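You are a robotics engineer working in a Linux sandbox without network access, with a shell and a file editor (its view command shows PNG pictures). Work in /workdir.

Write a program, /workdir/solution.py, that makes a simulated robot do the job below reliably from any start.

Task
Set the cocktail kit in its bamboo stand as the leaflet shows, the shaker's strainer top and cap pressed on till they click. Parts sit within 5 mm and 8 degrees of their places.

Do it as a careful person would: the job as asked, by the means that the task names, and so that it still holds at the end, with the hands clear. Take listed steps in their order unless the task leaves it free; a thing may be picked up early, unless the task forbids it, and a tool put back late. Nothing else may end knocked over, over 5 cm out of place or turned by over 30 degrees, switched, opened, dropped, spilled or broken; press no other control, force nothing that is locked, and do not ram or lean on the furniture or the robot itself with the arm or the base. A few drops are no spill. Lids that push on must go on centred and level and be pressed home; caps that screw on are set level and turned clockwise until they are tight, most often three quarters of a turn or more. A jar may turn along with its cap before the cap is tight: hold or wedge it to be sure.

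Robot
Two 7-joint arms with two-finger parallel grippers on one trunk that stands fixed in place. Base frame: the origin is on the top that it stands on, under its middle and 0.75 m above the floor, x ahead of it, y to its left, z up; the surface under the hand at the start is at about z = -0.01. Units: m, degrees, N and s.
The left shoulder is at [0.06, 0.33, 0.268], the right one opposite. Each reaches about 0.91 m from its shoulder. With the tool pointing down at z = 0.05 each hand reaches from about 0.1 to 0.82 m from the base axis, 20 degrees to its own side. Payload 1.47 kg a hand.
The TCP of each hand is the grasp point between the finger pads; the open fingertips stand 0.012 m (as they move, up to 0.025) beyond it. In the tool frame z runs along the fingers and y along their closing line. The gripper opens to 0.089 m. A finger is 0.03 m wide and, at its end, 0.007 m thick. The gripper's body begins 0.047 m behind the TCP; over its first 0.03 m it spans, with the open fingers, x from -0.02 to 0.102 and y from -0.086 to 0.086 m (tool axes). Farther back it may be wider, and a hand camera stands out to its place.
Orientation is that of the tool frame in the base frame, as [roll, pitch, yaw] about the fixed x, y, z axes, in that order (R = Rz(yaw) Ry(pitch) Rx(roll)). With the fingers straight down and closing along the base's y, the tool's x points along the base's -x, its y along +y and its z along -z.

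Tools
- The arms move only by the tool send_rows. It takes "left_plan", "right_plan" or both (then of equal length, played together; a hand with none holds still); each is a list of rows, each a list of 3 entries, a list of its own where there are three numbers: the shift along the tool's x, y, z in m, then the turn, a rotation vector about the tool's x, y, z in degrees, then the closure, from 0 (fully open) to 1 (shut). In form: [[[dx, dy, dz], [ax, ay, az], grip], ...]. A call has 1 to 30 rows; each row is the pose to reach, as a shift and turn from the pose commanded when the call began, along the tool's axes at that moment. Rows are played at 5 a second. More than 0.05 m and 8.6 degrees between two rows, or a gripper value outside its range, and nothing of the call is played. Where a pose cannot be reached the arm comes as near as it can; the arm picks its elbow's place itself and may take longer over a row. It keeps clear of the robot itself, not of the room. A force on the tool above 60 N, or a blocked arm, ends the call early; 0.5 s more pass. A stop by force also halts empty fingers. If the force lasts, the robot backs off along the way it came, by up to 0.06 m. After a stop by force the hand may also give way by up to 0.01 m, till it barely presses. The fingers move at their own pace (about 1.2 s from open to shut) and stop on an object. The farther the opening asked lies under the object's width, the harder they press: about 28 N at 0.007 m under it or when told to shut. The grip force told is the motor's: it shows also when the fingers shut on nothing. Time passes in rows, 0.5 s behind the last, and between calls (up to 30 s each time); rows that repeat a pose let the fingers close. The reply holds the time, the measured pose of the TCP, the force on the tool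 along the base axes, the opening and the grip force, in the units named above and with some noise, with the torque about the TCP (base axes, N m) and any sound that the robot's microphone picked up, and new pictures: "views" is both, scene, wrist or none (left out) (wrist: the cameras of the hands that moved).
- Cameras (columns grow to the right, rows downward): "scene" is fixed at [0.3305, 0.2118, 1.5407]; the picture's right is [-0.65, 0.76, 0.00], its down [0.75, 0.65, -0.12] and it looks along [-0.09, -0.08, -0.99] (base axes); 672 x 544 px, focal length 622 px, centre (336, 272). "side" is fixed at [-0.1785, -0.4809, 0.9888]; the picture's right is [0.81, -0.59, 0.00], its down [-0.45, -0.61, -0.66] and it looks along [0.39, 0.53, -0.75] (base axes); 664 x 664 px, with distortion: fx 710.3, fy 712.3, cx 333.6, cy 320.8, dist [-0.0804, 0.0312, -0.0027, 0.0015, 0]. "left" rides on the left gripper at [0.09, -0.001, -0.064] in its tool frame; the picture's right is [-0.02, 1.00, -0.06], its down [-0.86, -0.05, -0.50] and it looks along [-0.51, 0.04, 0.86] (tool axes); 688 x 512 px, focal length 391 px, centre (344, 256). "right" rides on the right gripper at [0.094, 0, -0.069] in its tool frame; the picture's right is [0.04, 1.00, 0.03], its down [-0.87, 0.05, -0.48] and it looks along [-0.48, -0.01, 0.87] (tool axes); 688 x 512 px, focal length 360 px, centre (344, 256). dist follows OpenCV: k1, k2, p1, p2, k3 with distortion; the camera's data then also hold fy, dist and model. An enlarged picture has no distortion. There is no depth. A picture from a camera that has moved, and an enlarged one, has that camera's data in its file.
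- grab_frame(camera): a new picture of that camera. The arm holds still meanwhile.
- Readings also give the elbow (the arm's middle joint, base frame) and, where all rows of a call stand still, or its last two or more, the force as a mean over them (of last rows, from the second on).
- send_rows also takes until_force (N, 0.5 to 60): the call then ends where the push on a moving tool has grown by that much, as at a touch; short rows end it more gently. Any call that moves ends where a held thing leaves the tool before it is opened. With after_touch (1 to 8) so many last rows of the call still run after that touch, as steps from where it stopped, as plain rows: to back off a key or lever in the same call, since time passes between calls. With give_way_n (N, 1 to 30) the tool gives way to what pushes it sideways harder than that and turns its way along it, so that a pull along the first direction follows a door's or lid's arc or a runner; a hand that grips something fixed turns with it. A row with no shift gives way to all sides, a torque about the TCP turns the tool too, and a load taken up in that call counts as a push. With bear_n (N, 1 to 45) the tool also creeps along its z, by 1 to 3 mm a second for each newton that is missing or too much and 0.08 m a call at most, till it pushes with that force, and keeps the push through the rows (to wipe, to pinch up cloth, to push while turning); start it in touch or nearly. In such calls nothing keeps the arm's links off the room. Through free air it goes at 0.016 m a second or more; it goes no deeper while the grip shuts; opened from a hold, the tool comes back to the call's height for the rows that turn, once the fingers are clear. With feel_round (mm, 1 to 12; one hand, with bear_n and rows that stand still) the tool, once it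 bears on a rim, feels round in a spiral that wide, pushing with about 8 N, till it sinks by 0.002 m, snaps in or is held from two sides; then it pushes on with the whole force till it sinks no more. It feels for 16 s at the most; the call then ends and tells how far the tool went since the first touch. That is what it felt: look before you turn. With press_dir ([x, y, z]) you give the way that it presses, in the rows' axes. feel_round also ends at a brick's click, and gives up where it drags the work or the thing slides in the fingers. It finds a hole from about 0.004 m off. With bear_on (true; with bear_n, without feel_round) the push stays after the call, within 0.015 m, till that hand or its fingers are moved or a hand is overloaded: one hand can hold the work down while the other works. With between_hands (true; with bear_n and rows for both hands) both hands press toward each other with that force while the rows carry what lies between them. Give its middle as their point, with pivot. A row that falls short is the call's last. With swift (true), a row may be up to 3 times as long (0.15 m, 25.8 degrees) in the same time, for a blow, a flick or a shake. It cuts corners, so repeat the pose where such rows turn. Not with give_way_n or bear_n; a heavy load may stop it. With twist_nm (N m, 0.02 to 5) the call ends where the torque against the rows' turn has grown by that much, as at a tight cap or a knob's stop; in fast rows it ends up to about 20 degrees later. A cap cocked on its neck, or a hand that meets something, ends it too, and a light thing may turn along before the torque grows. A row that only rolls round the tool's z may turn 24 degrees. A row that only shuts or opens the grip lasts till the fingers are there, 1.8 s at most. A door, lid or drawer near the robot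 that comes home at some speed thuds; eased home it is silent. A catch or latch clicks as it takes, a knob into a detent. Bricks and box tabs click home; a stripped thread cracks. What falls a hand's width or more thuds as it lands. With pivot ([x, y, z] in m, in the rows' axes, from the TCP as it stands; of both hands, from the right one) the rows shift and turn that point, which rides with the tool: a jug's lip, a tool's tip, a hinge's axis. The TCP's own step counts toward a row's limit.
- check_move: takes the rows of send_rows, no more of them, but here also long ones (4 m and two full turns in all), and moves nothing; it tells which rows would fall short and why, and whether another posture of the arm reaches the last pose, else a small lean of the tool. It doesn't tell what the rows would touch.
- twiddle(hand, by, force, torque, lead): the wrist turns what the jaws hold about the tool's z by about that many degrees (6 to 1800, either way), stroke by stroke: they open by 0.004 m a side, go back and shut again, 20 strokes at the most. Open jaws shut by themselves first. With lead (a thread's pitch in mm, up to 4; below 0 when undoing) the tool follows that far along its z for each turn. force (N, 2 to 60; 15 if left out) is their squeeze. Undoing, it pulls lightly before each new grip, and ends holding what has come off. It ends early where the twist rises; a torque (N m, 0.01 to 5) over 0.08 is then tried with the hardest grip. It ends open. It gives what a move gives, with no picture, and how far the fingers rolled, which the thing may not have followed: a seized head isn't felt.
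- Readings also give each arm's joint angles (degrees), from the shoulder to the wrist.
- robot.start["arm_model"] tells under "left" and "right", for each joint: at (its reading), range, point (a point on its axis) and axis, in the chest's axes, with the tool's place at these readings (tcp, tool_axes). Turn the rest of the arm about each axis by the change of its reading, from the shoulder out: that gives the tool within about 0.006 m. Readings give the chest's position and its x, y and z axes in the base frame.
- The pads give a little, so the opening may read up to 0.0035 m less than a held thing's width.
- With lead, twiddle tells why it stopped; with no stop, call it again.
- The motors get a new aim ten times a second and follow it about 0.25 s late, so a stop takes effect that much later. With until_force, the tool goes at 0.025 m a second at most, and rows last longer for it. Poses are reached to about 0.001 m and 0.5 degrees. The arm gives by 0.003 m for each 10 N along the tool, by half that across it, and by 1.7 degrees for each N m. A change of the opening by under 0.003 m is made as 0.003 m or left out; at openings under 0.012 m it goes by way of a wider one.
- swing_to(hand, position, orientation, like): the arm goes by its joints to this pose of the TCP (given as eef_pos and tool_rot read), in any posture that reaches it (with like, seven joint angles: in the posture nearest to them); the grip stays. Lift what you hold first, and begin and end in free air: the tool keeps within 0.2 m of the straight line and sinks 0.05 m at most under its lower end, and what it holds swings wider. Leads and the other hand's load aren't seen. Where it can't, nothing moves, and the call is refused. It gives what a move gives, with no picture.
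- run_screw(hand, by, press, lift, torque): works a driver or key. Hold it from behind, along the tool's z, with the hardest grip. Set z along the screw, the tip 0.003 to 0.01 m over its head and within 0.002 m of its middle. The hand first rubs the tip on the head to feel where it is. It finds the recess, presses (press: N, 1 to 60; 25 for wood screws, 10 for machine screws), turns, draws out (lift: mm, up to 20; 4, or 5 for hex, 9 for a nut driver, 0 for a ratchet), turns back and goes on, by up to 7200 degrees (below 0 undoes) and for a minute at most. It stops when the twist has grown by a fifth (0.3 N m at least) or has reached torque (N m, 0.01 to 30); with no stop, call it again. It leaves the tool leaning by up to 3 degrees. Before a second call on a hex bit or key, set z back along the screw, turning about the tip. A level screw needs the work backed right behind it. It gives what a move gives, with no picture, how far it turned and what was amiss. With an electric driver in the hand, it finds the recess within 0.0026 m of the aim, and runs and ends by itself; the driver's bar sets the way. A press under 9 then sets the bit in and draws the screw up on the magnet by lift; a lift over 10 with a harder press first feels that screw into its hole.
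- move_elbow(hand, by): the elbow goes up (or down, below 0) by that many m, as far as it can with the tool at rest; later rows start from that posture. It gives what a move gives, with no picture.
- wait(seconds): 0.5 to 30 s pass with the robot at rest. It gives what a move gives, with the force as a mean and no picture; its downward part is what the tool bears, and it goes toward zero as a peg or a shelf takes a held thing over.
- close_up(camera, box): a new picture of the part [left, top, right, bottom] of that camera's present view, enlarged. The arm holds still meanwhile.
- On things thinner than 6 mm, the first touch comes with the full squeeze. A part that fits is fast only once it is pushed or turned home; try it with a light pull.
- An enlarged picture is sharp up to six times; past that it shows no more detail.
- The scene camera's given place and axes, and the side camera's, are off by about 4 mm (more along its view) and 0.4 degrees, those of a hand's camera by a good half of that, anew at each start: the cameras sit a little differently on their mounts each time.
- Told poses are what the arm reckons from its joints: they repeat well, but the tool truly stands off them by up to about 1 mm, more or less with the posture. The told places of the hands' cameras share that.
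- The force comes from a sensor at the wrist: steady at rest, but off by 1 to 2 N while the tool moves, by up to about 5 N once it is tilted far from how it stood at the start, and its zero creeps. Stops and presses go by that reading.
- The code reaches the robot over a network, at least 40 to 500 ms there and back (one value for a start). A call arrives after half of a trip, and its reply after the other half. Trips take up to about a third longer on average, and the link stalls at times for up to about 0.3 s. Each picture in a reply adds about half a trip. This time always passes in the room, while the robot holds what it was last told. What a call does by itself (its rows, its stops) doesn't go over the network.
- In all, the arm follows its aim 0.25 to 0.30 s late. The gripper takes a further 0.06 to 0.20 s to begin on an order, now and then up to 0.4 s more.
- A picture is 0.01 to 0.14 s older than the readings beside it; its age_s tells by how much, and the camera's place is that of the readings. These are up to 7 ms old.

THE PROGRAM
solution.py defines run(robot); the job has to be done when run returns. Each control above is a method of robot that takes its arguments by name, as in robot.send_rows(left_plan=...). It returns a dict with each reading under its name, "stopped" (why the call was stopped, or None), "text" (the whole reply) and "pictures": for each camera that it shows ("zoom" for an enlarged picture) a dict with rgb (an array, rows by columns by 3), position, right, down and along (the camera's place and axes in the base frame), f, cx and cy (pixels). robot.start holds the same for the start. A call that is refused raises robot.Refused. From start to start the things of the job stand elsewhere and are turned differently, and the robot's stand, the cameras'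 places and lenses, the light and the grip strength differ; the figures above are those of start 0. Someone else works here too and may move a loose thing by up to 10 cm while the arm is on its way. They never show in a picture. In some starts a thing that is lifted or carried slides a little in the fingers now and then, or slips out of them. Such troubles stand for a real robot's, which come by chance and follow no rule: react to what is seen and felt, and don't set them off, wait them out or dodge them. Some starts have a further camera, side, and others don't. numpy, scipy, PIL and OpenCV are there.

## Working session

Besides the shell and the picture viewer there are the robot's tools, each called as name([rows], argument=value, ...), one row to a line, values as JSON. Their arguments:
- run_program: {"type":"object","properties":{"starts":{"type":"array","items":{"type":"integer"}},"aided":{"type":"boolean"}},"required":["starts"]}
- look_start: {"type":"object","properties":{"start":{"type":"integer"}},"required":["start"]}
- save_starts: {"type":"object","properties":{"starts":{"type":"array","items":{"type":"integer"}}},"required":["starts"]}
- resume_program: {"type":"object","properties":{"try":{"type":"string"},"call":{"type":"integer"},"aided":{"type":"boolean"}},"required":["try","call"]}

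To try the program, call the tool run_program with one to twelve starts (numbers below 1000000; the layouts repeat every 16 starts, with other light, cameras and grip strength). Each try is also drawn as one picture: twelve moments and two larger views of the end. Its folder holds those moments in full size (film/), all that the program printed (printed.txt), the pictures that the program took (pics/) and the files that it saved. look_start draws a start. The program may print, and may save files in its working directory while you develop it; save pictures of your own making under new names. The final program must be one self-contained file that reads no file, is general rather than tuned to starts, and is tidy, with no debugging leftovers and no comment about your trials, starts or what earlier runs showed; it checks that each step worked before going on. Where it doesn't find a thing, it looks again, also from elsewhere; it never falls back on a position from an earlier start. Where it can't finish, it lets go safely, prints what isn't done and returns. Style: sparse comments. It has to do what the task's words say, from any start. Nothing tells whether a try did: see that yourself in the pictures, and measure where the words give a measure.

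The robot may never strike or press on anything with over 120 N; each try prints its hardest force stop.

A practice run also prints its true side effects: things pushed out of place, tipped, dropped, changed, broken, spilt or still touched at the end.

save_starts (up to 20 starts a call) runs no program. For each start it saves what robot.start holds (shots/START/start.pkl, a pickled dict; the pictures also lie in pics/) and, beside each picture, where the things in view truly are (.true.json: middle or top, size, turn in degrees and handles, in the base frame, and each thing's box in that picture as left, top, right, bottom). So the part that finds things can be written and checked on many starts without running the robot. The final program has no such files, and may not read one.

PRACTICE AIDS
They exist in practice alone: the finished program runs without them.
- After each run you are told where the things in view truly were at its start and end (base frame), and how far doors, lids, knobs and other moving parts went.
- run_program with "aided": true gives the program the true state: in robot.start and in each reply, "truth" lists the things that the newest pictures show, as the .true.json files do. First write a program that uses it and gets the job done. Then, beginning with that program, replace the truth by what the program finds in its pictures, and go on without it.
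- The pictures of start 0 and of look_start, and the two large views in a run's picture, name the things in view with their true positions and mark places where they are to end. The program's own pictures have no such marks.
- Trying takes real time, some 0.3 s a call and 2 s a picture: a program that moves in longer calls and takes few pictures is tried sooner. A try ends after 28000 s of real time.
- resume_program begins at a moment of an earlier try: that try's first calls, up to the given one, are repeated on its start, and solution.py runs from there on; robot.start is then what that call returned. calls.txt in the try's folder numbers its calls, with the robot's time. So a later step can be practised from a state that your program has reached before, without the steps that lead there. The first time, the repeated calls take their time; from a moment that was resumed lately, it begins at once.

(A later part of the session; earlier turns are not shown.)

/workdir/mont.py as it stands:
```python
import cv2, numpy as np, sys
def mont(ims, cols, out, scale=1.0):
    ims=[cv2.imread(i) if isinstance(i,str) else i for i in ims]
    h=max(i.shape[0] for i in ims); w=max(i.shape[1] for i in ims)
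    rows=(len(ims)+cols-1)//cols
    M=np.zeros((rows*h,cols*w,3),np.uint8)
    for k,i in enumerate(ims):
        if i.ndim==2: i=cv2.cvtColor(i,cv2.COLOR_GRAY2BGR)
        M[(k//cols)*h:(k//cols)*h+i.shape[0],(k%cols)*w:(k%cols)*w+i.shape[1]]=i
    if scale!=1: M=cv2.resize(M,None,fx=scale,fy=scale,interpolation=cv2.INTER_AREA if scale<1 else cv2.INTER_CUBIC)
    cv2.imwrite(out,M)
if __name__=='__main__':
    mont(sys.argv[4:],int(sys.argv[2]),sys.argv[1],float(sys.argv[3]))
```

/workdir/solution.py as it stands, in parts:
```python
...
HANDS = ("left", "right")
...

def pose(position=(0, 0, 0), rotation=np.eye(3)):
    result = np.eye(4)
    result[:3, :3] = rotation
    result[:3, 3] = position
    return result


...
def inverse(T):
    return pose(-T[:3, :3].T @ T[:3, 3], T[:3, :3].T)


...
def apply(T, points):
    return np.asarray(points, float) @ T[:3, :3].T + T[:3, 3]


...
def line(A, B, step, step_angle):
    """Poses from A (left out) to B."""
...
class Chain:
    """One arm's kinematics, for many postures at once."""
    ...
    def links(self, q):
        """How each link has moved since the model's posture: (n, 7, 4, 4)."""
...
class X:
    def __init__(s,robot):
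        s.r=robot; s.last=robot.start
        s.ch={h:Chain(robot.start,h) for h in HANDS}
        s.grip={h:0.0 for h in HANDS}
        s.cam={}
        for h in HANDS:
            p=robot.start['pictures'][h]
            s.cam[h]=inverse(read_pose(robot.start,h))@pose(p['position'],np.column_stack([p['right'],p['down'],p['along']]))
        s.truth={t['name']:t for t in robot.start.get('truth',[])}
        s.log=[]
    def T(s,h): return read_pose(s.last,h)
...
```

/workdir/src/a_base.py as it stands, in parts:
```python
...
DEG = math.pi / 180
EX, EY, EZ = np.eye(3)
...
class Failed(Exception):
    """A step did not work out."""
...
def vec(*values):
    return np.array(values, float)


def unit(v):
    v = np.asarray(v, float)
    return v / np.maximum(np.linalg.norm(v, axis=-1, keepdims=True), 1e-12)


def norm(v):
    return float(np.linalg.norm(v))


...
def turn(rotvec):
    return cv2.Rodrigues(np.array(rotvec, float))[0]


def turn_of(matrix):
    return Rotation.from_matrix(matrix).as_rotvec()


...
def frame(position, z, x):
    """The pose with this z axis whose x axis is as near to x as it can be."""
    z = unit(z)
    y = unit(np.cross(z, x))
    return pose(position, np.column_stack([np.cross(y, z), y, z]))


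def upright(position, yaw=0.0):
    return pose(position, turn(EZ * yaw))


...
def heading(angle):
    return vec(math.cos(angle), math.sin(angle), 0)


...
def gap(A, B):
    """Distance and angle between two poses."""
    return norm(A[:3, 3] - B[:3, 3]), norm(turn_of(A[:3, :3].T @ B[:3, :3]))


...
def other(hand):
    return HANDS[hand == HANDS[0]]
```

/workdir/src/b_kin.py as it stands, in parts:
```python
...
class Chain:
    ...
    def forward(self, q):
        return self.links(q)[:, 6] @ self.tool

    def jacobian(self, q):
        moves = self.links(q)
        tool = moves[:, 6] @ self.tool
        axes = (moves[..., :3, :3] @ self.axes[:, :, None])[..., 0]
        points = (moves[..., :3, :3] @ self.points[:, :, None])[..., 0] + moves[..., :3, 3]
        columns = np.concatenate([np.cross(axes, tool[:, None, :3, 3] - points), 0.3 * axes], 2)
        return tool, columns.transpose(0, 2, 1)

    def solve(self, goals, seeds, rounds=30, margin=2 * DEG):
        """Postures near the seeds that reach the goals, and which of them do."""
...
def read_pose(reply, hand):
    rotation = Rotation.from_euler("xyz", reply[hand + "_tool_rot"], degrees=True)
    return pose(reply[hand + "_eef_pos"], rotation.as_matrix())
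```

View /workdir/v/a.png

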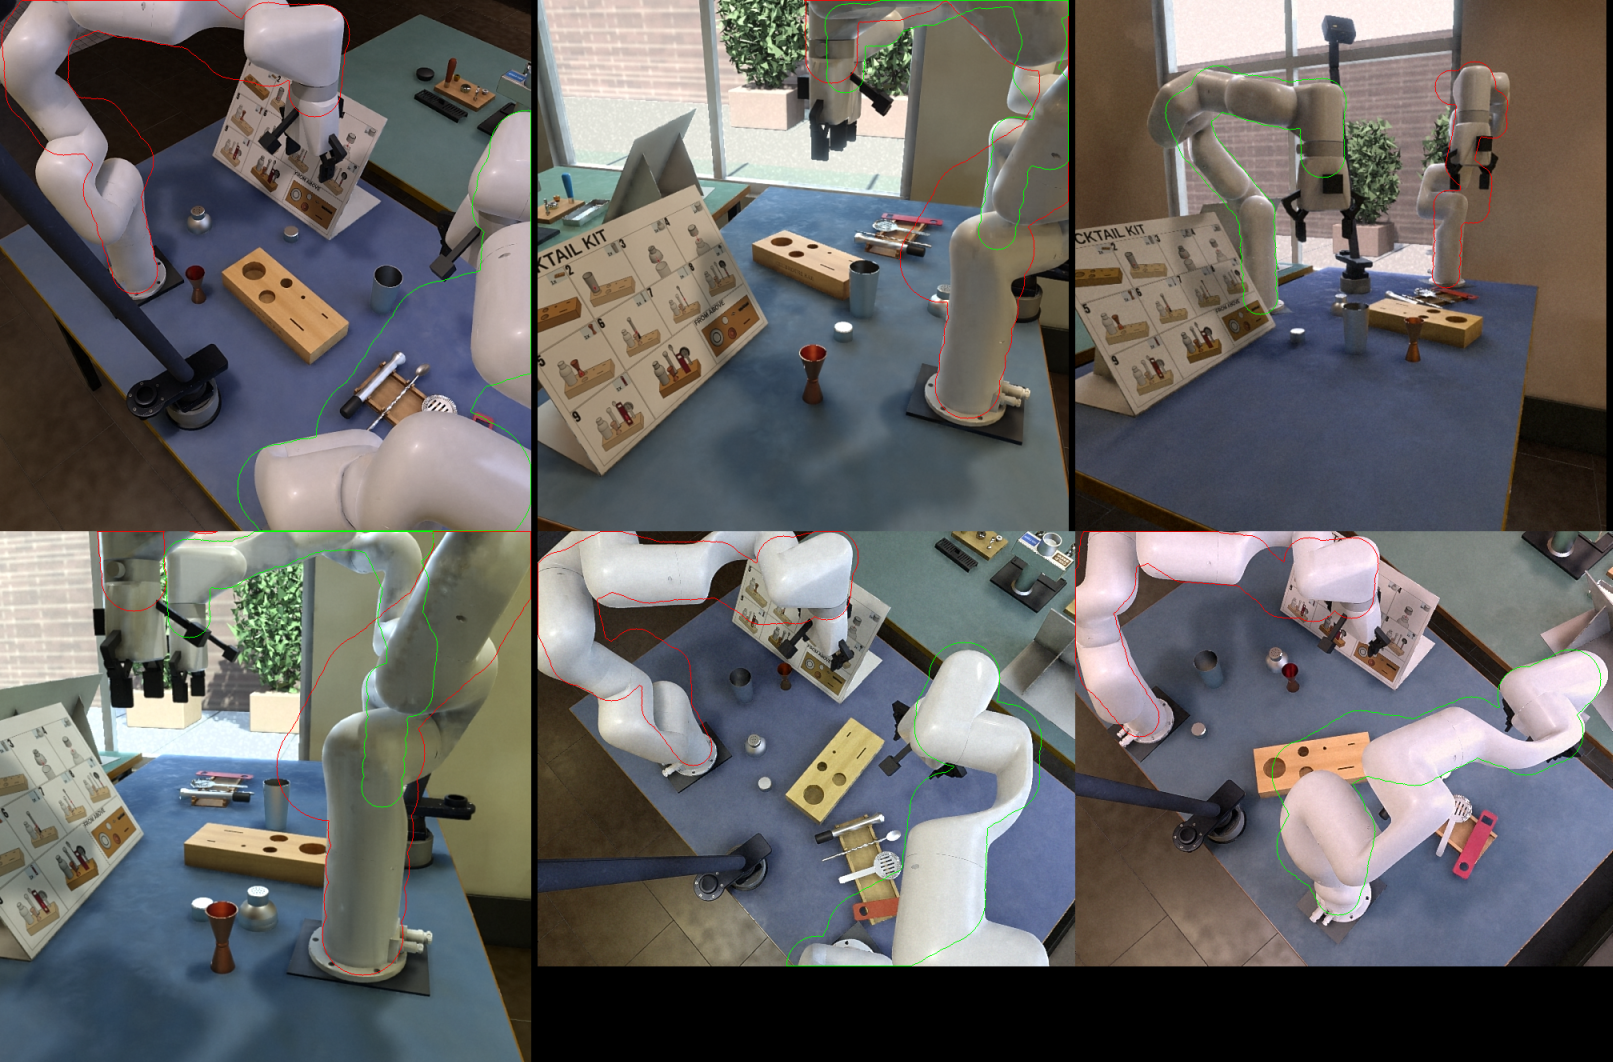

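```bash
cd /workdir; cat > exp/t3.py <<'E'
from solution import *
from mont import mont
import glob
# carve voxels per link using blue-table pixels as free space
g=np.mgrid[-0.18:0.14:0.005,-0.16:0.16:0.005,0:1.16:0.005]; sh=g.shape[1:]; G=g.reshape(3,-1).T
zr=[(0.1,0.35),(0.18,0.52),(0.42,0.64),(0.48,0.82),(0.7,0.97),(0.83,1.02)]
out=[]
sts=[pickle.load(open(f,'rb')) for f in glob.glob('shots/*/start.pkl')]
for h in HANDS:
  for j in range(6):
    idx=np.where((G[:,2]>zr[j][0])&(G[:,2]<zr[j][1]))[0]; free=np.zeros(len(idx)); seen=np.zeros(len(idx))
    for st in sts:
        c=Chain(st,h); Z=c.links(np.zeros(7))[0]; b=c.points[0]*[1,1,0]
        for cam in ('scene','side'):
            p=st['pictures'][cam]; im=cv2.GaussianBlur(p['rgb'],(0,0),1).astype(float)+3
            m=((im[...,2]/im[...,0]>1.35)|(im.max(2)<50)|(im.max(2)/im.min(2)>1.7))
            C=inverse(pose(p['position'],np.column_stack([p['right'],p['down'],p['along']])))
            l=apply(C@inverse(Z[j]),b+G[idx]); n=l[:,:2]/l[:,2:]
            if 'dist' in p: r2=(n**2).sum(1,keepdims=True).clip(0,1); n=n*(1+p['dist'][0]*r2+p['dist'][1]*r2*r2)
            u=(p['cx']+p['f']*n[:,0]).astype(int); v=(p['cy']+p['f']*n[:,1]).astype(int)
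            ok=(l[:,2]>0)&(u>=0)&(v>=0)&(u<m.shape[1])&(v<m.shape[0])
            seen[ok]+=1; free[ok]+=m[v[ok],u[ok]]
    V=np.zeros(len(G)); V[idx]=np.exp(-free/2)*(seen>10); V=V.reshape(sh)
    k0=int(zr[j][0]/0.005)
    ims=[]
    for ax in (0,1):
        a=np.zeros((70,64)); s=V.max(ax).T[k0:k0+70]; a[:len(s)]=s
        a=cv2.cvtColor(cv2.resize((a*255).astype(np.uint8),None,fx=4,fy=4,interpolation=0),cv2.COLOR_GRAY2BGR)
        o=(0.16,0.18)[ax]
        for t in np.arange(-0.15,0.16,0.05): cv2.line(a,(int((t+o)*800+2),0),(int((t+o)*800+2),279),(0,0,255) if abs(t)<1e-6 else (0,120,0))
        for z in np.arange(0,1.2,0.05): cv2.line(a,(0,int((z-k0*0.005)*800+2)),(255,int((z-k0*0.005)*800+2)),(0,120,0)); cv2.putText(a,'%.2f'%z,(0,int((z-k0*0.005)*800)),0,0.35,(0,255,255))
        ims.append(a)
    out.append(np.vstack(ims))
mont(out,6,'v/a.png')
E
python3 -c "import sys; sys.path.insert(0,'.'); exec(open('exp/t3.py').read())"
```

```text
(no output)
```

View /workdir/v/a.png

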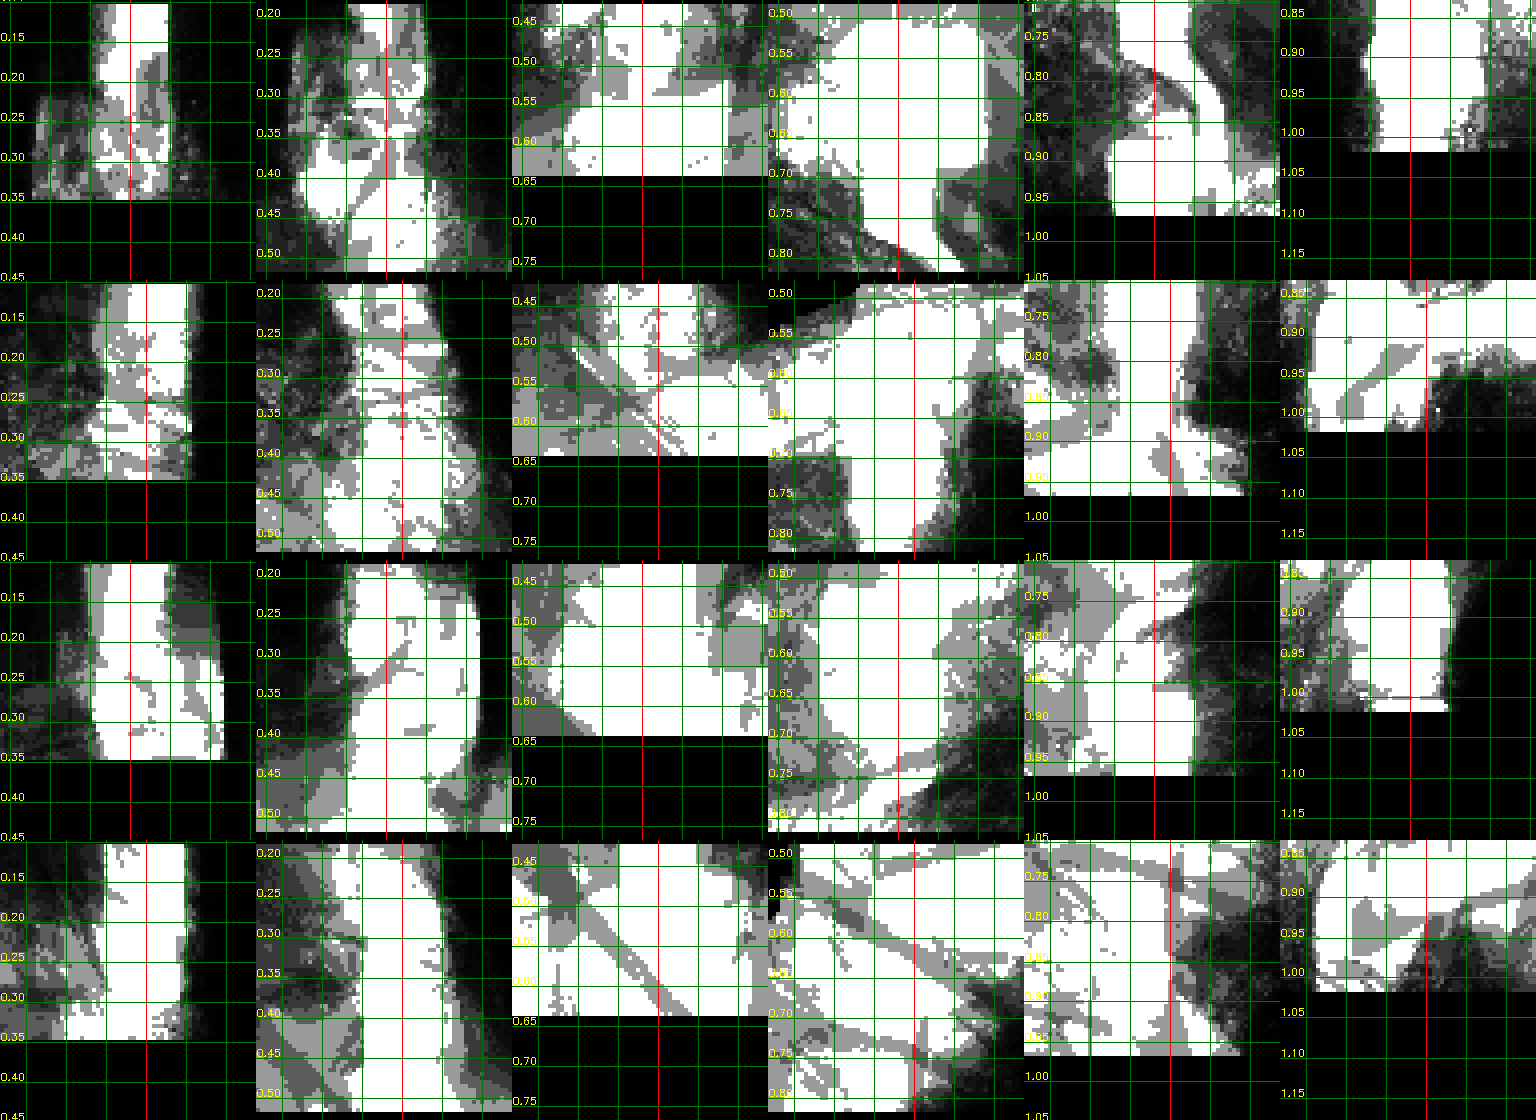

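```bash
cd /workdir; cat > src/c_body.py <<'E'


# -------------------------------------------------------- collision shapes

def beads(a, b, radius, spacing=1.0):
    """Balls (x, y, z, radius) that fill a capsule."""
    count = math.ceil(norm(np.subtract(b, a)) / (radius * spacing)) + 1
    return np.column_stack([np.linspace(a, b, count), np.full(count, radius)])


# Link, ends and radius of the right arm's capsules, with all joints at zero.
LIMBS = (
    (0, (0, 0, 0.04), (0, 0, 0.268), 0.05),
    (1, (0, 0.03, 0.268), (0, 0.068, 0.268), 0.055),
    (1, (0, 0.068, 0.31), (0, 0.062, 0.38), 0.054),
    (1, (0, 0.025, 0.41), (0, 0, 0.45), 0.054),
    (2, (0, 0, 0.49), (0.0525, 0, 0.561), 0.052),
    (3, (0.0525, -0.058, 0.561), (-0.005, -0.055, 0.655), 0.052),
    (3, (-0.025, -0.01, 0.675), (-0.025, 0, 0.76), 0.048),
    (4, (-0.025, -0.03, 0.79), (-0.025, -0.055, 0.85), 0.037),
    (4, (-0.025, -0.05, 0.9), (-0.025, -0.05, 0.9), 0.043),
    (5, (-0.025, 0, 0.9036), (-0.101, 0, 0.88), 0.05),
    (5, (-0.101, 0, 0.92), (-0.101, 0, 0.99), 0.042),
)
MAST = np.vstack([
    beads((0, 0, 0.1), (-0.15, 0, 0.7), 0.03),
    beads((0, 0, 0.015), (0, 0, 0.045), 0.052),
    beads((-0.08, 0, 0.095), (0.04, 0, 0.095), 0.032),
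    beads((-0.12, -0.03, 0.8), (-0.12, 0.03, 0.8), 0.075),
])
PALM = np.vstack([
    beads((0.005, -0.022, -0.069), (0.005, 0.022, -0.069), 0.028),
    beads((0.003, -0.02, -0.098), (0.003, 0.02, -0.098), 0.034),
    beads((0, -0.012, -0.13), (0, 0.012, -0.13), 0.039),
    beads((-0.042, 0, -0.108), (-0.042, 0, -0.088), 0.02),
    beads((0.045, 0, -0.112), (0.075, 0, -0.089), 0.012),
])
OPEN = 0.0888


def fingertip(width):
    """How far the fingertips stand beyond the TCP at this opening."""
    return math.sqrt(0.055 ** 2 - (width / 2 - 0.0089) ** 2) - 0.030


def fingers(width):
    y, z = width / 2, fingertip(width)
    finger = np.vstack([
        beads((-0.0115, y + 0.0037, z - 0.004), (0.0115, y + 0.0037, z - 0.004), 0.004, 2),
        beads((-0.0105, y + 0.005, z - 0.013), (0.0105, y + 0.005, z - 0.013), 0.0053, 2),
        beads((-0.0095, y + 0.006, z - 0.023), (0.0095, y + 0.006, z - 0.023), 0.0062, 2),
        beads((-0.008, y + 0.0075, z - 0.034), (0.008, y + 0.0075, z - 0.034), 0.008, 2),
        [(0, y + 0.014, z - 0.046, 0.014), (0, y + 0.027, z - 0.06, 0.014),
         (0, y / 2 + 0.045, z / 2 - 0.078, 0.015)],
    ])
    return np.vstack([finger, finger * (1, -1, 1, 1)])


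def place_balls(T, balls):
    """The balls moved by one pose or by a stack of poses."""
    centres = balls[:, :3] @ np.swapaxes(T[..., :3, :3], -1, -2) + T[..., None, :3, 3]
    return np.concatenate([centres, np.broadcast_to(balls[:, 3:], centres.shape[:-1] + (1,))], -1)


def ball_gap(a, b):
    """Least distance between two sets of balls, for each posture."""
    square = ((a[..., :3] ** 2).sum(-1)[..., :, None] + (b[..., :3] ** 2).sum(-1)[..., None, :]
              - 2 * a[..., :3] @ np.swapaxes(b[..., :3], -1, -2))
    return (np.sqrt(np.maximum(square, 0)) - a[..., :, None, 3] - b[..., None, :, 3]).min((-1, -2))


def box(low, high):
    return pose((np.add(low, high)) / 2), np.subtract(high, low) / 2, 0.0


def drum(radius, bottom, top):
    return pose((0, 0, (bottom + top) / 2)), vec(0, 0, (top - bottom) / 2), radius


def place_solids(T, solids, scale=1.0):
    return [(T @ pose(P[:3, 3] * scale, P[:3, :3]), half * scale, radius * scale)
            for P, half, radius in solids]


class Room:
    """The table top with boxes and cylinders on it."""

    def __init__(self, floor, solids):
        self.floor = floor
        self.solids = [(inverse(P), half, radius) for P, half, radius in solids]

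    def solid_distance(self, points, reach=0.13):
        flat = points.reshape(-1, 3)
        least = np.full(len(flat), reach)
        for back, half, radius in self.solids:
            out = np.abs(flat @ back[:3, :3].T + back[:3, 3]) - half
            near = np.flatnonzero((out[:, 0] < reach + radius) & (out[:, 1] < reach + radius) & (out[:, 2] < reach))
            out = out[near]
            side = np.hypot(*np.maximum(out[:, :2], 0).T) + np.minimum(out[:, :2].max(1), 0) - radius
            distance = (np.hypot(np.maximum(side, 0), np.maximum(out[:, 2], 0))
                        + np.minimum(np.maximum(side, out[:, 2]), 0))
            least[near] = np.minimum(least[near], distance)
        return least.reshape(points.shape[:-1])

    def clearance(self, balls):
        distance = np.minimum(self.solid_distance(balls[..., :3]), balls[..., 2] - self.floor)
        return (distance - balls[..., 3]).min(-1)


class Arm(Chain):
    """An arm with its shape, its camera and its present state."""

    def __init__(self, start, hand):
        super().__init__(start, hand)
        self.hand = hand
        self.base = self.points[0] * (1, 1, 0)
        self.mount = inverse(self.tool) @ camera_pose(start["pictures"][hand])
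        mirror = (1, -1 if hand == "left" else 1, 1)
        zero = self.links(np.zeros(7))[0]
        groups = [(link, place_balls(inverse(zero[link]) @ pose(self.base), beads(a, b, r) * (*mirror, 1)))
                  for link, a, b, r in LIMBS]
        self.limbs = np.vstack([balls for _, balls in groups])
        self.link_of = np.concatenate([[link] * len(balls) for link, balls in groups])
        self.palm = np.vstack([PALM, (*apply(self.mount, (0, 0, -0.013)), 0.02)])
        self.q, self.pose, self.aim = self.at, self.tool, self.tool
        self.width = self.opening = OPEN
        self.force = np.zeros(3)
        self.load = np.zeros((0, 4))

    def hand_balls(self, widths=None):
        return np.vstack([self.palm] + [fingers(w) for w in widths or [self.width]])

    def shape(self, q, widths=None):
        """Balls of the links and of the hand, and the tool's pose, for each posture."""
        moves = self.links(q)
        own = moves[:, self.link_of]
        centres = (own[..., :3, :3] @ self.limbs[:, :3, None])[..., 0] + own[..., :3, 3]
        limbs = np.concatenate([centres, np.broadcast_to(self.limbs[:, 3:], centres.shape[:2] + (1,))], 2)
        tool = moves[:, 6] @ self.tool
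        return limbs, place_balls(tool, self.hand_balls(widths)), tool

    def balls(self, q=None):
        limbs, hand, _ = self.shape(self.q if q is None else q)
        return np.concatenate([limbs, hand], 1).reshape(-1, 4)

    def gaps(self, q, room, others, widths=None, load=None):
        """Clearances for each posture: hand to room, load to room, links to room, all to the robot."""
        limbs, hand, tool = self.shape(q, widths)
        load = self.load if load is None else load
        carried = place_balls(tool, load)
        link = self.link_of
        far = np.concatenate([hand, carried], 1)
        moving = np.concatenate([limbs[:, link > 0], far], 1)
        robot = np.minimum.reduce([
            ball_gap(moving, np.vstack([MAST, others])),
            ball_gap(far, limbs[:, link < 4]),
            ball_gap(hand[:, len(self.palm) - 1:len(self.palm)], limbs[:, link == 4]),
            ball_gap(limbs[:, link > 3], limbs[:, link < 2]),
        ])
        return np.column_stack([
            room.clearance(hand), room.clearance(carried) if len(load) else np.ones(len(tool)),
            room.clearance(limbs[:, link > 0]), robot])

    def slack(self, q):
        """How far each posture is from the nearest joint stop."""
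        return np.minimum(q - self.low, self.high - q).min(-1)


# ------------------------------------------------------------------- paths

JOINT_WEIGHT = vec(1.0, 1.0, 0.8, 0.8, 0.5, 0.5, 0.3)
JOINT_SLACK = 13 * DEG
TRAVEL_GAPS = vec(0.03, 0.03, 0.035, 0.03)
WORK_GAPS = vec(0.001, -1.0, 0.018, 0.014)
RANDOM = np.random.default_rng(0)


def joint_distance(a, b):
    return np.linalg.norm((a - b) * JOINT_WEIGHT, axis=-1)


def seed_postures(arm, goals):
    """One random elbow-up posture facing each goal."""
    count = len(goals)
    wrist = goals[:, :3, 3] - 0.25 * goals[:, :3, 2] - arm.base
    q = RANDOM.uniform(vec(-70, -50, -70, 50, -120, 10, -160), vec(70, 50, 70, 140, 120, 130, 160), (count, 7)) * DEG
    q[:, 0] += np.arctan2(wrist[:, 1], wrist[:, 0]) * arm.axes[0, 2]
    return np.clip(q, arm.low + JOINT_SLACK, arm.high - JOINT_SLACK)


def follow(arm, tracks, room, others, widths=None, load=None, tries=6, start=None, entry=TRAVEL_GAPS):
    """Postures that carry the tool along tracks of equally many poses.

    Gives (cost, track number, postures), the best first.
    """
    tracks = np.asarray(tracks)
    if start is None:
        index = np.repeat(np.arange(len(tracks)), tries)
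        seeds = seed_postures(arm, tracks[index, 0])
        seeds[::tries] = arm.q
        q, ok = arm.solve(tracks[index, 0], seeds, 40, JOINT_SLACK + 8 * DEG)
    else:
        index = np.arange(len(tracks))
        q, ok = arm.solve(tracks[:, 0], np.tile(start, (len(tracks), 1)))
    slack = JOINT_SLACK if start is None else JOINT_SLACK / 2
    index, path = index[ok], q[ok, None]
    for k in range(1, tracks.shape[1]):
        if not len(index):
            return []
        q, ok = arm.solve(tracks[index, k], path[:, -1], 10)
        ok &= (arm.slack(q) > slack) & (np.abs(q - path[:, -1]).max(1) < 28 * DEG)
        index, path = index[ok], np.concatenate([path, q[:, None]], 1)[ok]
    cost = np.zeros(len(index))
    for k in reversed(range(tracks.shape[1])):
        if not len(index):
            return []
        q = path[:, k]
        gaps = np.vstack([arm.gaps(q[i:i + 64], room, others, widths, load) for i in range(0, len(q), 64)])
        agility = np.linalg.svd(arm.jacobian(q)[1], compute_uv=False)[:, -1]
        strain = (np.maximum(0.05 - gaps[:, 2:], 0).sum(1) * 50 + np.maximum(0.1 - agility, 0) * 30
                  + np.maximum(30 * DEG - arm.slack(q), 0) * 3 + np.maximum(np.abs(q[:, 1]) - 65 * DEG, 0))
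        ok = (gaps > (entry if k == 0 and start is None else WORK_GAPS)).all(1) & (agility > 0.03)
        index, path, cost = index[ok], path[ok], np.maximum(cost, strain)[ok]
    cost += 0.35 * joint_distance(path[:, 0], arm.q)
    return [(cost[i], index[i], path[i]) for i in np.argsort(cost)]


def find_path(arm, goal, room, others):
    """Postures to swing through on the way to the goal, or None."""
    ends = np.array([arm.q, goal])
    at_ends = np.minimum(arm.gaps(ends, room, others) - 0.004, TRAVEL_GAPS)

    def clear(q):
        ease = 0.06 * joint_distance(q[:, None], ends)[:, :, None]
        need = np.minimum((at_ends + ease).min(1), TRAVEL_GAPS)
        return (arm.gaps(q, room, others) > need).all(1)

    def advance(a, b):
        steps = np.linspace(a, b, math.ceil(joint_distance(a, b) / 0.05) + 2)[1:]
        reached = a
        for i in range(0, len(steps), 10):
            ok = clear(steps[i:i + 10])
            if not ok.all():
                return steps[i + ok.argmin() - 2] if i + ok.argmin() > 1 else a
            reached = steps[i:i + 10][-1]
        return reached

    def joined(a, b):
        return np.allclose(advance(a, b), b)

    def branch(tree, i):
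        return [] if i is None else branch(tree, tree[i][1]) + [tree[i][0]]

    def grow(tree, target):
        i = int(joint_distance(np.array([q for q, _ in tree]), target).argmin())
        tree.append((advance(tree[i][0], target), i))
        return tree[-1][0]

    if joined(*ends):
        return [goal]
    low, high = arm.low + JOINT_SLACK, arm.high - JOINT_SLACK
    share = RANDOM.uniform(0, 1, (300, 1))
    spread = RANDOM.normal(size=(300, 7)) * RANDOM.uniform(0.1, 0.7, (300, 1))
    vias = np.clip(ends[0] + share * (ends[1] - ends[0]) + spread, low, high)
    vias = vias[clear(vias)]
    for via in vias[np.argsort(joint_distance(vias[:, None], ends).sum(1))][:80]:
        if joined(ends[0], via) and joined(goal, via):
            return [via, goal]
    trees = [[(ends[0], None)], [(ends[1], None)]]
    for k in range(700):
        target = np.clip(ends[RANDOM.integers(2)] + RANDOM.normal(size=7) * RANDOM.uniform(0.2, 1.4), low, high)
        tip = grow(trees[k % 2], target)
        if np.allclose(grow(trees[1 - k % 2], tip), tip):
            nodes = branch(trees[0], -1) + branch(trees[1], -1)[::-1]
            path, i = [], 0
            while i < len(nodes) - 1:
                i = next(j for j in range(len(nodes) - 1, i, -1) if j == i + 1 or joined(nodes[i], nodes[j]))
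                path.append(nodes[i])
            return path
    return None


def short_swings(arm, a, b):
    """Splits a swing till the tool keeps near the straight line in each piece."""
    way = arm.forward(np.linspace(a, b, 13))[:, :3, 3]
    bulge = np.linalg.norm(way - np.linspace(way[0], way[-1], 13), axis=1).max()
    if bulge < 0.13 and way[:, 2].min() > min(way[0, 2], way[-1, 2]) - 0.03 and np.abs(b - a).max() < 170 * DEG:
        return [b]
    middle = (a + b) / 2
    return short_swings(arm, a, middle) + short_swings(arm, middle, b)
E
cat > src/d_view.py <<'E'


# ---------------------------------------------------------------- pictures

def camera_pose(picture):
    u, _, vt = np.linalg.svd(np.column_stack([picture["right"], picture["down"], picture["along"]]))
    return pose(picture["position"], u @ vt)


class View:
    """A picture without lens distortion, with its camera."""

    def __init__(self, camera, picture, fix=np.eye(4), screens=np.zeros((0, 4))):
        self.camera = camera
        self.told = camera_pose(picture)
        self.pose = self.told @ fix
        self.f, self.centre = float(picture["f"]), vec(picture["cx"], picture["cy"]) - 0.5
        self.rgb = np.ascontiguousarray(picture["rgb"], np.uint8)
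        if picture.get("dist") is not None:
            wanted = np.array([[self.f, 0, self.centre[0]], [0, self.f, self.centre[1]], [0, 0, 1]])
            lens = wanted.copy()
            lens[1, 1] = picture.get("fy", self.f)
            self.rgb = cv2.undistort(self.rgb, lens, np.array(picture["dist"], float), None, wanted)
        self.size = vec(*self.rgb.shape[1::-1])
        self.screens = screens

    @property
    def eye(self):
        return self.pose[:3, 3]

    def project(self, points, camera=None):
        camera = self.pose if camera is None else camera
        local = (np.asarray(points) - camera[:3, 3]) @ camera[:3, :3]
        return self.centre + self.f * local[..., :2] / np.maximum(local[..., 2:], 1e-4)

    def rays(self, pixels):
        flat = (np.asarray(pixels, float) - self.centre) / self.f
        return unit(flat @ self.pose[:3, :2].T + self.pose[:3, 2])

    def on_level(self, pixels, z):
        rays = self.rays(pixels)
        return self.eye + rays * (z - self.eye[2]) / np.minimum(rays[..., 2:], -1e-3)

    def inside(self, pixels, border=2):
        return ((pixels >= border) & (pixels <= self.size - 1 - border)).all(-1)

    def pixel_size(self, point):
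        return max((point - self.eye) @ self.pose[:3, 2], 0.02) / self.f
E
cat > src/g_rig.py <<'E'


# --------------------------------------------------------------- the robot

class Rig:
    """The robot's controls, in poses of the base frame."""

    def __init__(self, robot):
        self.robot = robot
        self.arms = {hand: Arm(robot.start, hand) for hand in HANDS}
        self.lenses = dict(robot.start["pictures"])
        self.fixes = {camera: np.eye(4) for camera in self.lenses}
        self.reply = robot.start

    def call(self, control, **arguments):
        try:
            reply = getattr(self.robot, control)(**arguments)
        except self.robot.Refused as refusal:
            raise Failed(f"{control} was refused: {refusal}") from None
        for hand, arm in self.arms.items():
            if hand + "_eef_pos" in reply:
                arm.pose = read_pose(reply, hand)
                arm.q = np.radians(reply[hand + "_joint angles"])
                arm.width = reply[hand + "_width"]
                arm.force = vec(*reply[hand + "_ft_force"])
        return reply

    def rows(self, arm, poses, **options):
        """Plays the poses as rows; gives the last reply."""
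        closure = float(np.clip(1 - arm.opening / OPEN, 0, 1))
        for i in range(0, len(poses), 30):
            steps = [inverse(arm.aim) @ T for T in poses[i:i + 30]]
            plan = [[step[:3, 3].tolist(), (turn_of(step[:3, :3]) / DEG).tolist(), closure] for step in steps]
            reply = self.call("send_rows", **{arm.hand + "_plan": plan}, **options)
            arm.aim = poses[i:i + 30][-1]
            if reply["stopped"]:
                arm.aim = arm.pose
                break
        return reply

    def glide(self, arm, *goals, step=0.025, **options):
        poses, last = [], arm.aim
        for goal in goals:
            poses += line(last, goal, step, 7 * DEG)
            last = goal
        return self.rows(arm, poses, **options)

    def set_opening(self, arm, opening):
        arm.opening = min(opening, OPEN)
        return self.rows(arm, [arm.aim] * 2)

    def swing(self, arm, q):
        goal = arm.forward(q)[0]
        angles = Rotation.from_matrix(goal[:3, :3]).as_euler("xyz", degrees=True)
        reply = self.call("swing_to", hand=arm.hand, position=goal[:3, 3].tolist(),
                          orientation=angles.tolist(), like=np.degrees(q).tolist())
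        arm.aim = arm.pose if reply["stopped"] else goal
        return reply

    def camera(self, name):
        """Where a camera now is, as it is told."""
        if name in self.arms:
            return self.arms[name].pose @ self.arms[name].mount
        return camera_pose(self.lenses[name])

    def screens(self):
        return np.vstack([MAST] + [arm.balls() for arm in self.arms.values()])

    def look(self, name, points=None):
        """A new picture, enlarged round the points if any are given; None if they are out of sight."""
        window = None if points is None else self.window(name, points)
        if window is None and points is not None:
            return None
        height, width = self.lenses[name]["rgb"].shape[:2]
        if window is None or window[2] - window[0] > 0.88 * width or window[3] - window[1] > 0.88 * height:
            picture = self.call("grab_frame", camera=name)["pictures"][name]
        else:
            picture = self.call("close_up", camera=name, box=window)["pictures"]["zoom"]
        return View(name, picture, self.fixes[name], self.screens())

    def window(self, name, points):
        lens = self.lenses[name]
        size = vec(*lens["rgb"].shape[1::-1])
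        local = apply(inverse(self.camera(name) @ self.fixes[name]), points)
        local = local[local[:, 2] > 0.02]
        if not len(local):
            return None
        flat = local[:, :2] / local[:, 2:]
        if lens.get("dist") is not None:
            r2 = np.minimum((flat ** 2).sum(1, keepdims=True), 1)
            flat = flat * (1 + lens["dist"][0] * r2 + lens["dist"][1] * r2 ** 2)
        pixels = vec(lens["cx"], lens["cy"]) + lens["f"] * flat
        low, high = np.maximum(pixels.min(0), 0), np.minimum(pixels.max(0), size)
        if (high - low < 4).any():
            return None
        half = np.maximum(high - low, size / 6) / 2
        middle = np.clip((low + high) / 2, half, size - half)
        return [int(v) for v in (*(middle - half), *(middle + half))]
E
cat > exp/lib2.py <<'E'

import time, pickle
np.set_printoptions(precision=4,suppress=True,linewidth=200)
CUBE=np.array(list(itertools.product((-1,1),repeat=3)),float)
def truth_room(truth):
    solids=[]
    for n,t in truth.items():
        h=np.array(t['size'])/2
        if t['tilt']>45: h=h[[0,2,1]]
        solids.append((upright(t['centre'],t['yaw']*DEG),h,0.0))
    return Room(truth['bamboo stand']['foot_top_z'][0],solids)
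def look_poses(arm,target,az,tilt,dist,rolls=(0,)):
    d=-(math.cos(tilt)*EZ+math.sin(tilt)*heading(az))
    return [frame(np.array(target)-d*dist,d,np.cross(heading(az+math.pi),EZ))@pose((0,0,0),turn(EZ*r)@turn(EX*-10*DEG))@inverse(arm.mount) for r in rolls]
def go(rig,arm,goals,room):
    others=rig.arms[other(arm.hand)].balls()
    t=time.time()
    if goals[0].shape==(7,): c=[(0,0,[goals[0]])]
    else: c=follow(arm,[[g] for g in goals],room,others,tries=12)
    for cost,i,p in c[:3]:
        path=find_path(arm,p[0],room,others)
        if path is None: continue
        t1=time.time()-t
        for n in path:
            for q in short_swings(arm,arm.q,n):
                r=rig.swing(arm,q)
                print(' swing',arm.hand,'dq %.1f'%(np.abs(arm.q-q).max()/DEG),'err',np.array(gap(arm.pose,arm.aim))*[1e3,57.3],r['stopped'],r['clock'],'plan %.1f'%t1)
        return True
    print('no way'); return False
PARK=np.radians([-50,-35,0,80,0,115,-60])
E
cat > exp/e2.py <<'E'
def run(robot):
    rig=Rig(robot); truth={t['name']:t for t in robot.start['truth']}
    room=truth_room(truth); log=[]
    def shot(tag,cam,pts=None):
        v=rig.look(cam,pts)
        if v is not None: log.append((tag,v.__dict__))
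    for a in rig.arms.values(): go(rig,a,[PARK],room)
    for c in rig.lenses: shot('park',c)
    for n,t in truth.items():
        for c in ('scene','side'): shot(n,c,np.array(t['centre'])+unit(CUBE)*np.linalg.norm(t['size'])*0.6)
    rolls=np.arange(8)*45*DEG
    for n,t in truth.items():
        c=np.array(t['centre']); size=np.linalg.norm(t['size'])
        hand='left' if c[1]>0 else 'right'
        y=t['yaw']*DEG
        views=[(hand,y,1,0.16+size*0.5),(hand,math.pi+(0.8 if c[1]>0.15 else -0.8),55,0.2+size*0.5)]
        if t['tilt']>45 or n=='tool rest': views[1]=(hand,y+(0 if n in('flat bottle opener','cocktail strainer') else math.pi),60,0.3)
        if n=='tool rest': views.append((hand,y+math.pi/2,55,0.3))
        if n=='bamboo stand': views=[('left',y,1,0.3),('left',y+2,35,0.3),('left',y+4,35,0.3),('right',y+1,35,0.3),('right',y+5,35,0.3),('right',y,1,0.25)]
        if n=='leaflet': views=[(hand,y-math.pi/2,45,0.42)]
        for h,az,tilt,d in views:
            a=rig.arms[h]; o=rig.arms[other(h)]
            if joint_distance(o.q,PARK)>0.2: go(rig,o,[PARK],room)
            for daz in (0,0.5,-0.5,1,-1,2,-2):
                if go(rig,a,look_poses(a,c,az+daz,tilt*DEG,d,rolls),room):
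                    p0=a.pose; rig.call('wait',seconds=0.5); p1=a.pose; rig.call('wait',seconds=1)
                    print('settle',np.array([gap(p0,a.aim),gap(p1,a.aim),gap(a.pose,a.aim),gap(p1,a.pose)]).ravel()*([1e3,57.3]*4))
                    hh=np.array(t['size'])/2
                    if t['tilt']>45: hh=hh[[0,2,1]]
                    shot(n,h,apply(upright(c,y),CUBE*(hh+0.006)))
                    if n=='bamboo stand':
                        for xx in (-0.06,0.06): shot(n,h,apply(upright(c,y),CUBE*(0.06,0.045,0)+(xx,0,0.023)))
                    break
    pickle.dump((truth,log),open('log.pkl','wb'))
E
cat src/a_base.py src/b_kin.py src/c_body.py src/d_view.py src/g_rig.py exp/lib2.py exp/e2.py > solution.py
python3 -c "
from solution import *
st=pickle.load(open('shots/2/start.pkl','rb'))
import json
truth={t['name']:t for t in json.load(open('shots/2/pics/000_scene.true.json'))['things']}
a=Arm(st,'left');b=Arm(st,'right'); room=truth_room(truth)
print(a.forward(PARK),a.gaps(np.array([a.q,PARK]),room,b.balls()),len(a.balls()),len(MAST))
t=time.time();print(find_path(a,PARK,room,b.balls()),time.time()-t)
t=time.time();c=follow(a,[[g] for g in look_poses(a,(0.25,0.1,0),0,0.5,0.3,np.arange(8)*0.8)],room,b.balls(),tries=12);print(len(c),c[0],time.time()-t)
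"
```

```text
[[[ 0.9653 -0.1399  0.2205  0.2001]
  [-0.1968 -0.9448  0.262   0.4972]
  [ 0.1717 -0.2963 -0.9395  0.6292]
  [ 0.      0.      0.      1.    ]]] [[0.0788 1.     0.075  0.126 ]
 [0.091  1.     0.075  0.1166]] 80 31
[array([-0.8727, -0.6109,  0.    ,  1.3963,  0.    ,  2.0071, -1.0472])] 0.008493423461914062
30 (np.float64(0.2841730179435317), np.int64(5), array([[ 0.7693, -0.4203, -0.3551,  2.533 ,  0.2699,  1.1291, -0.4859]])) 0.026167869567871094
```

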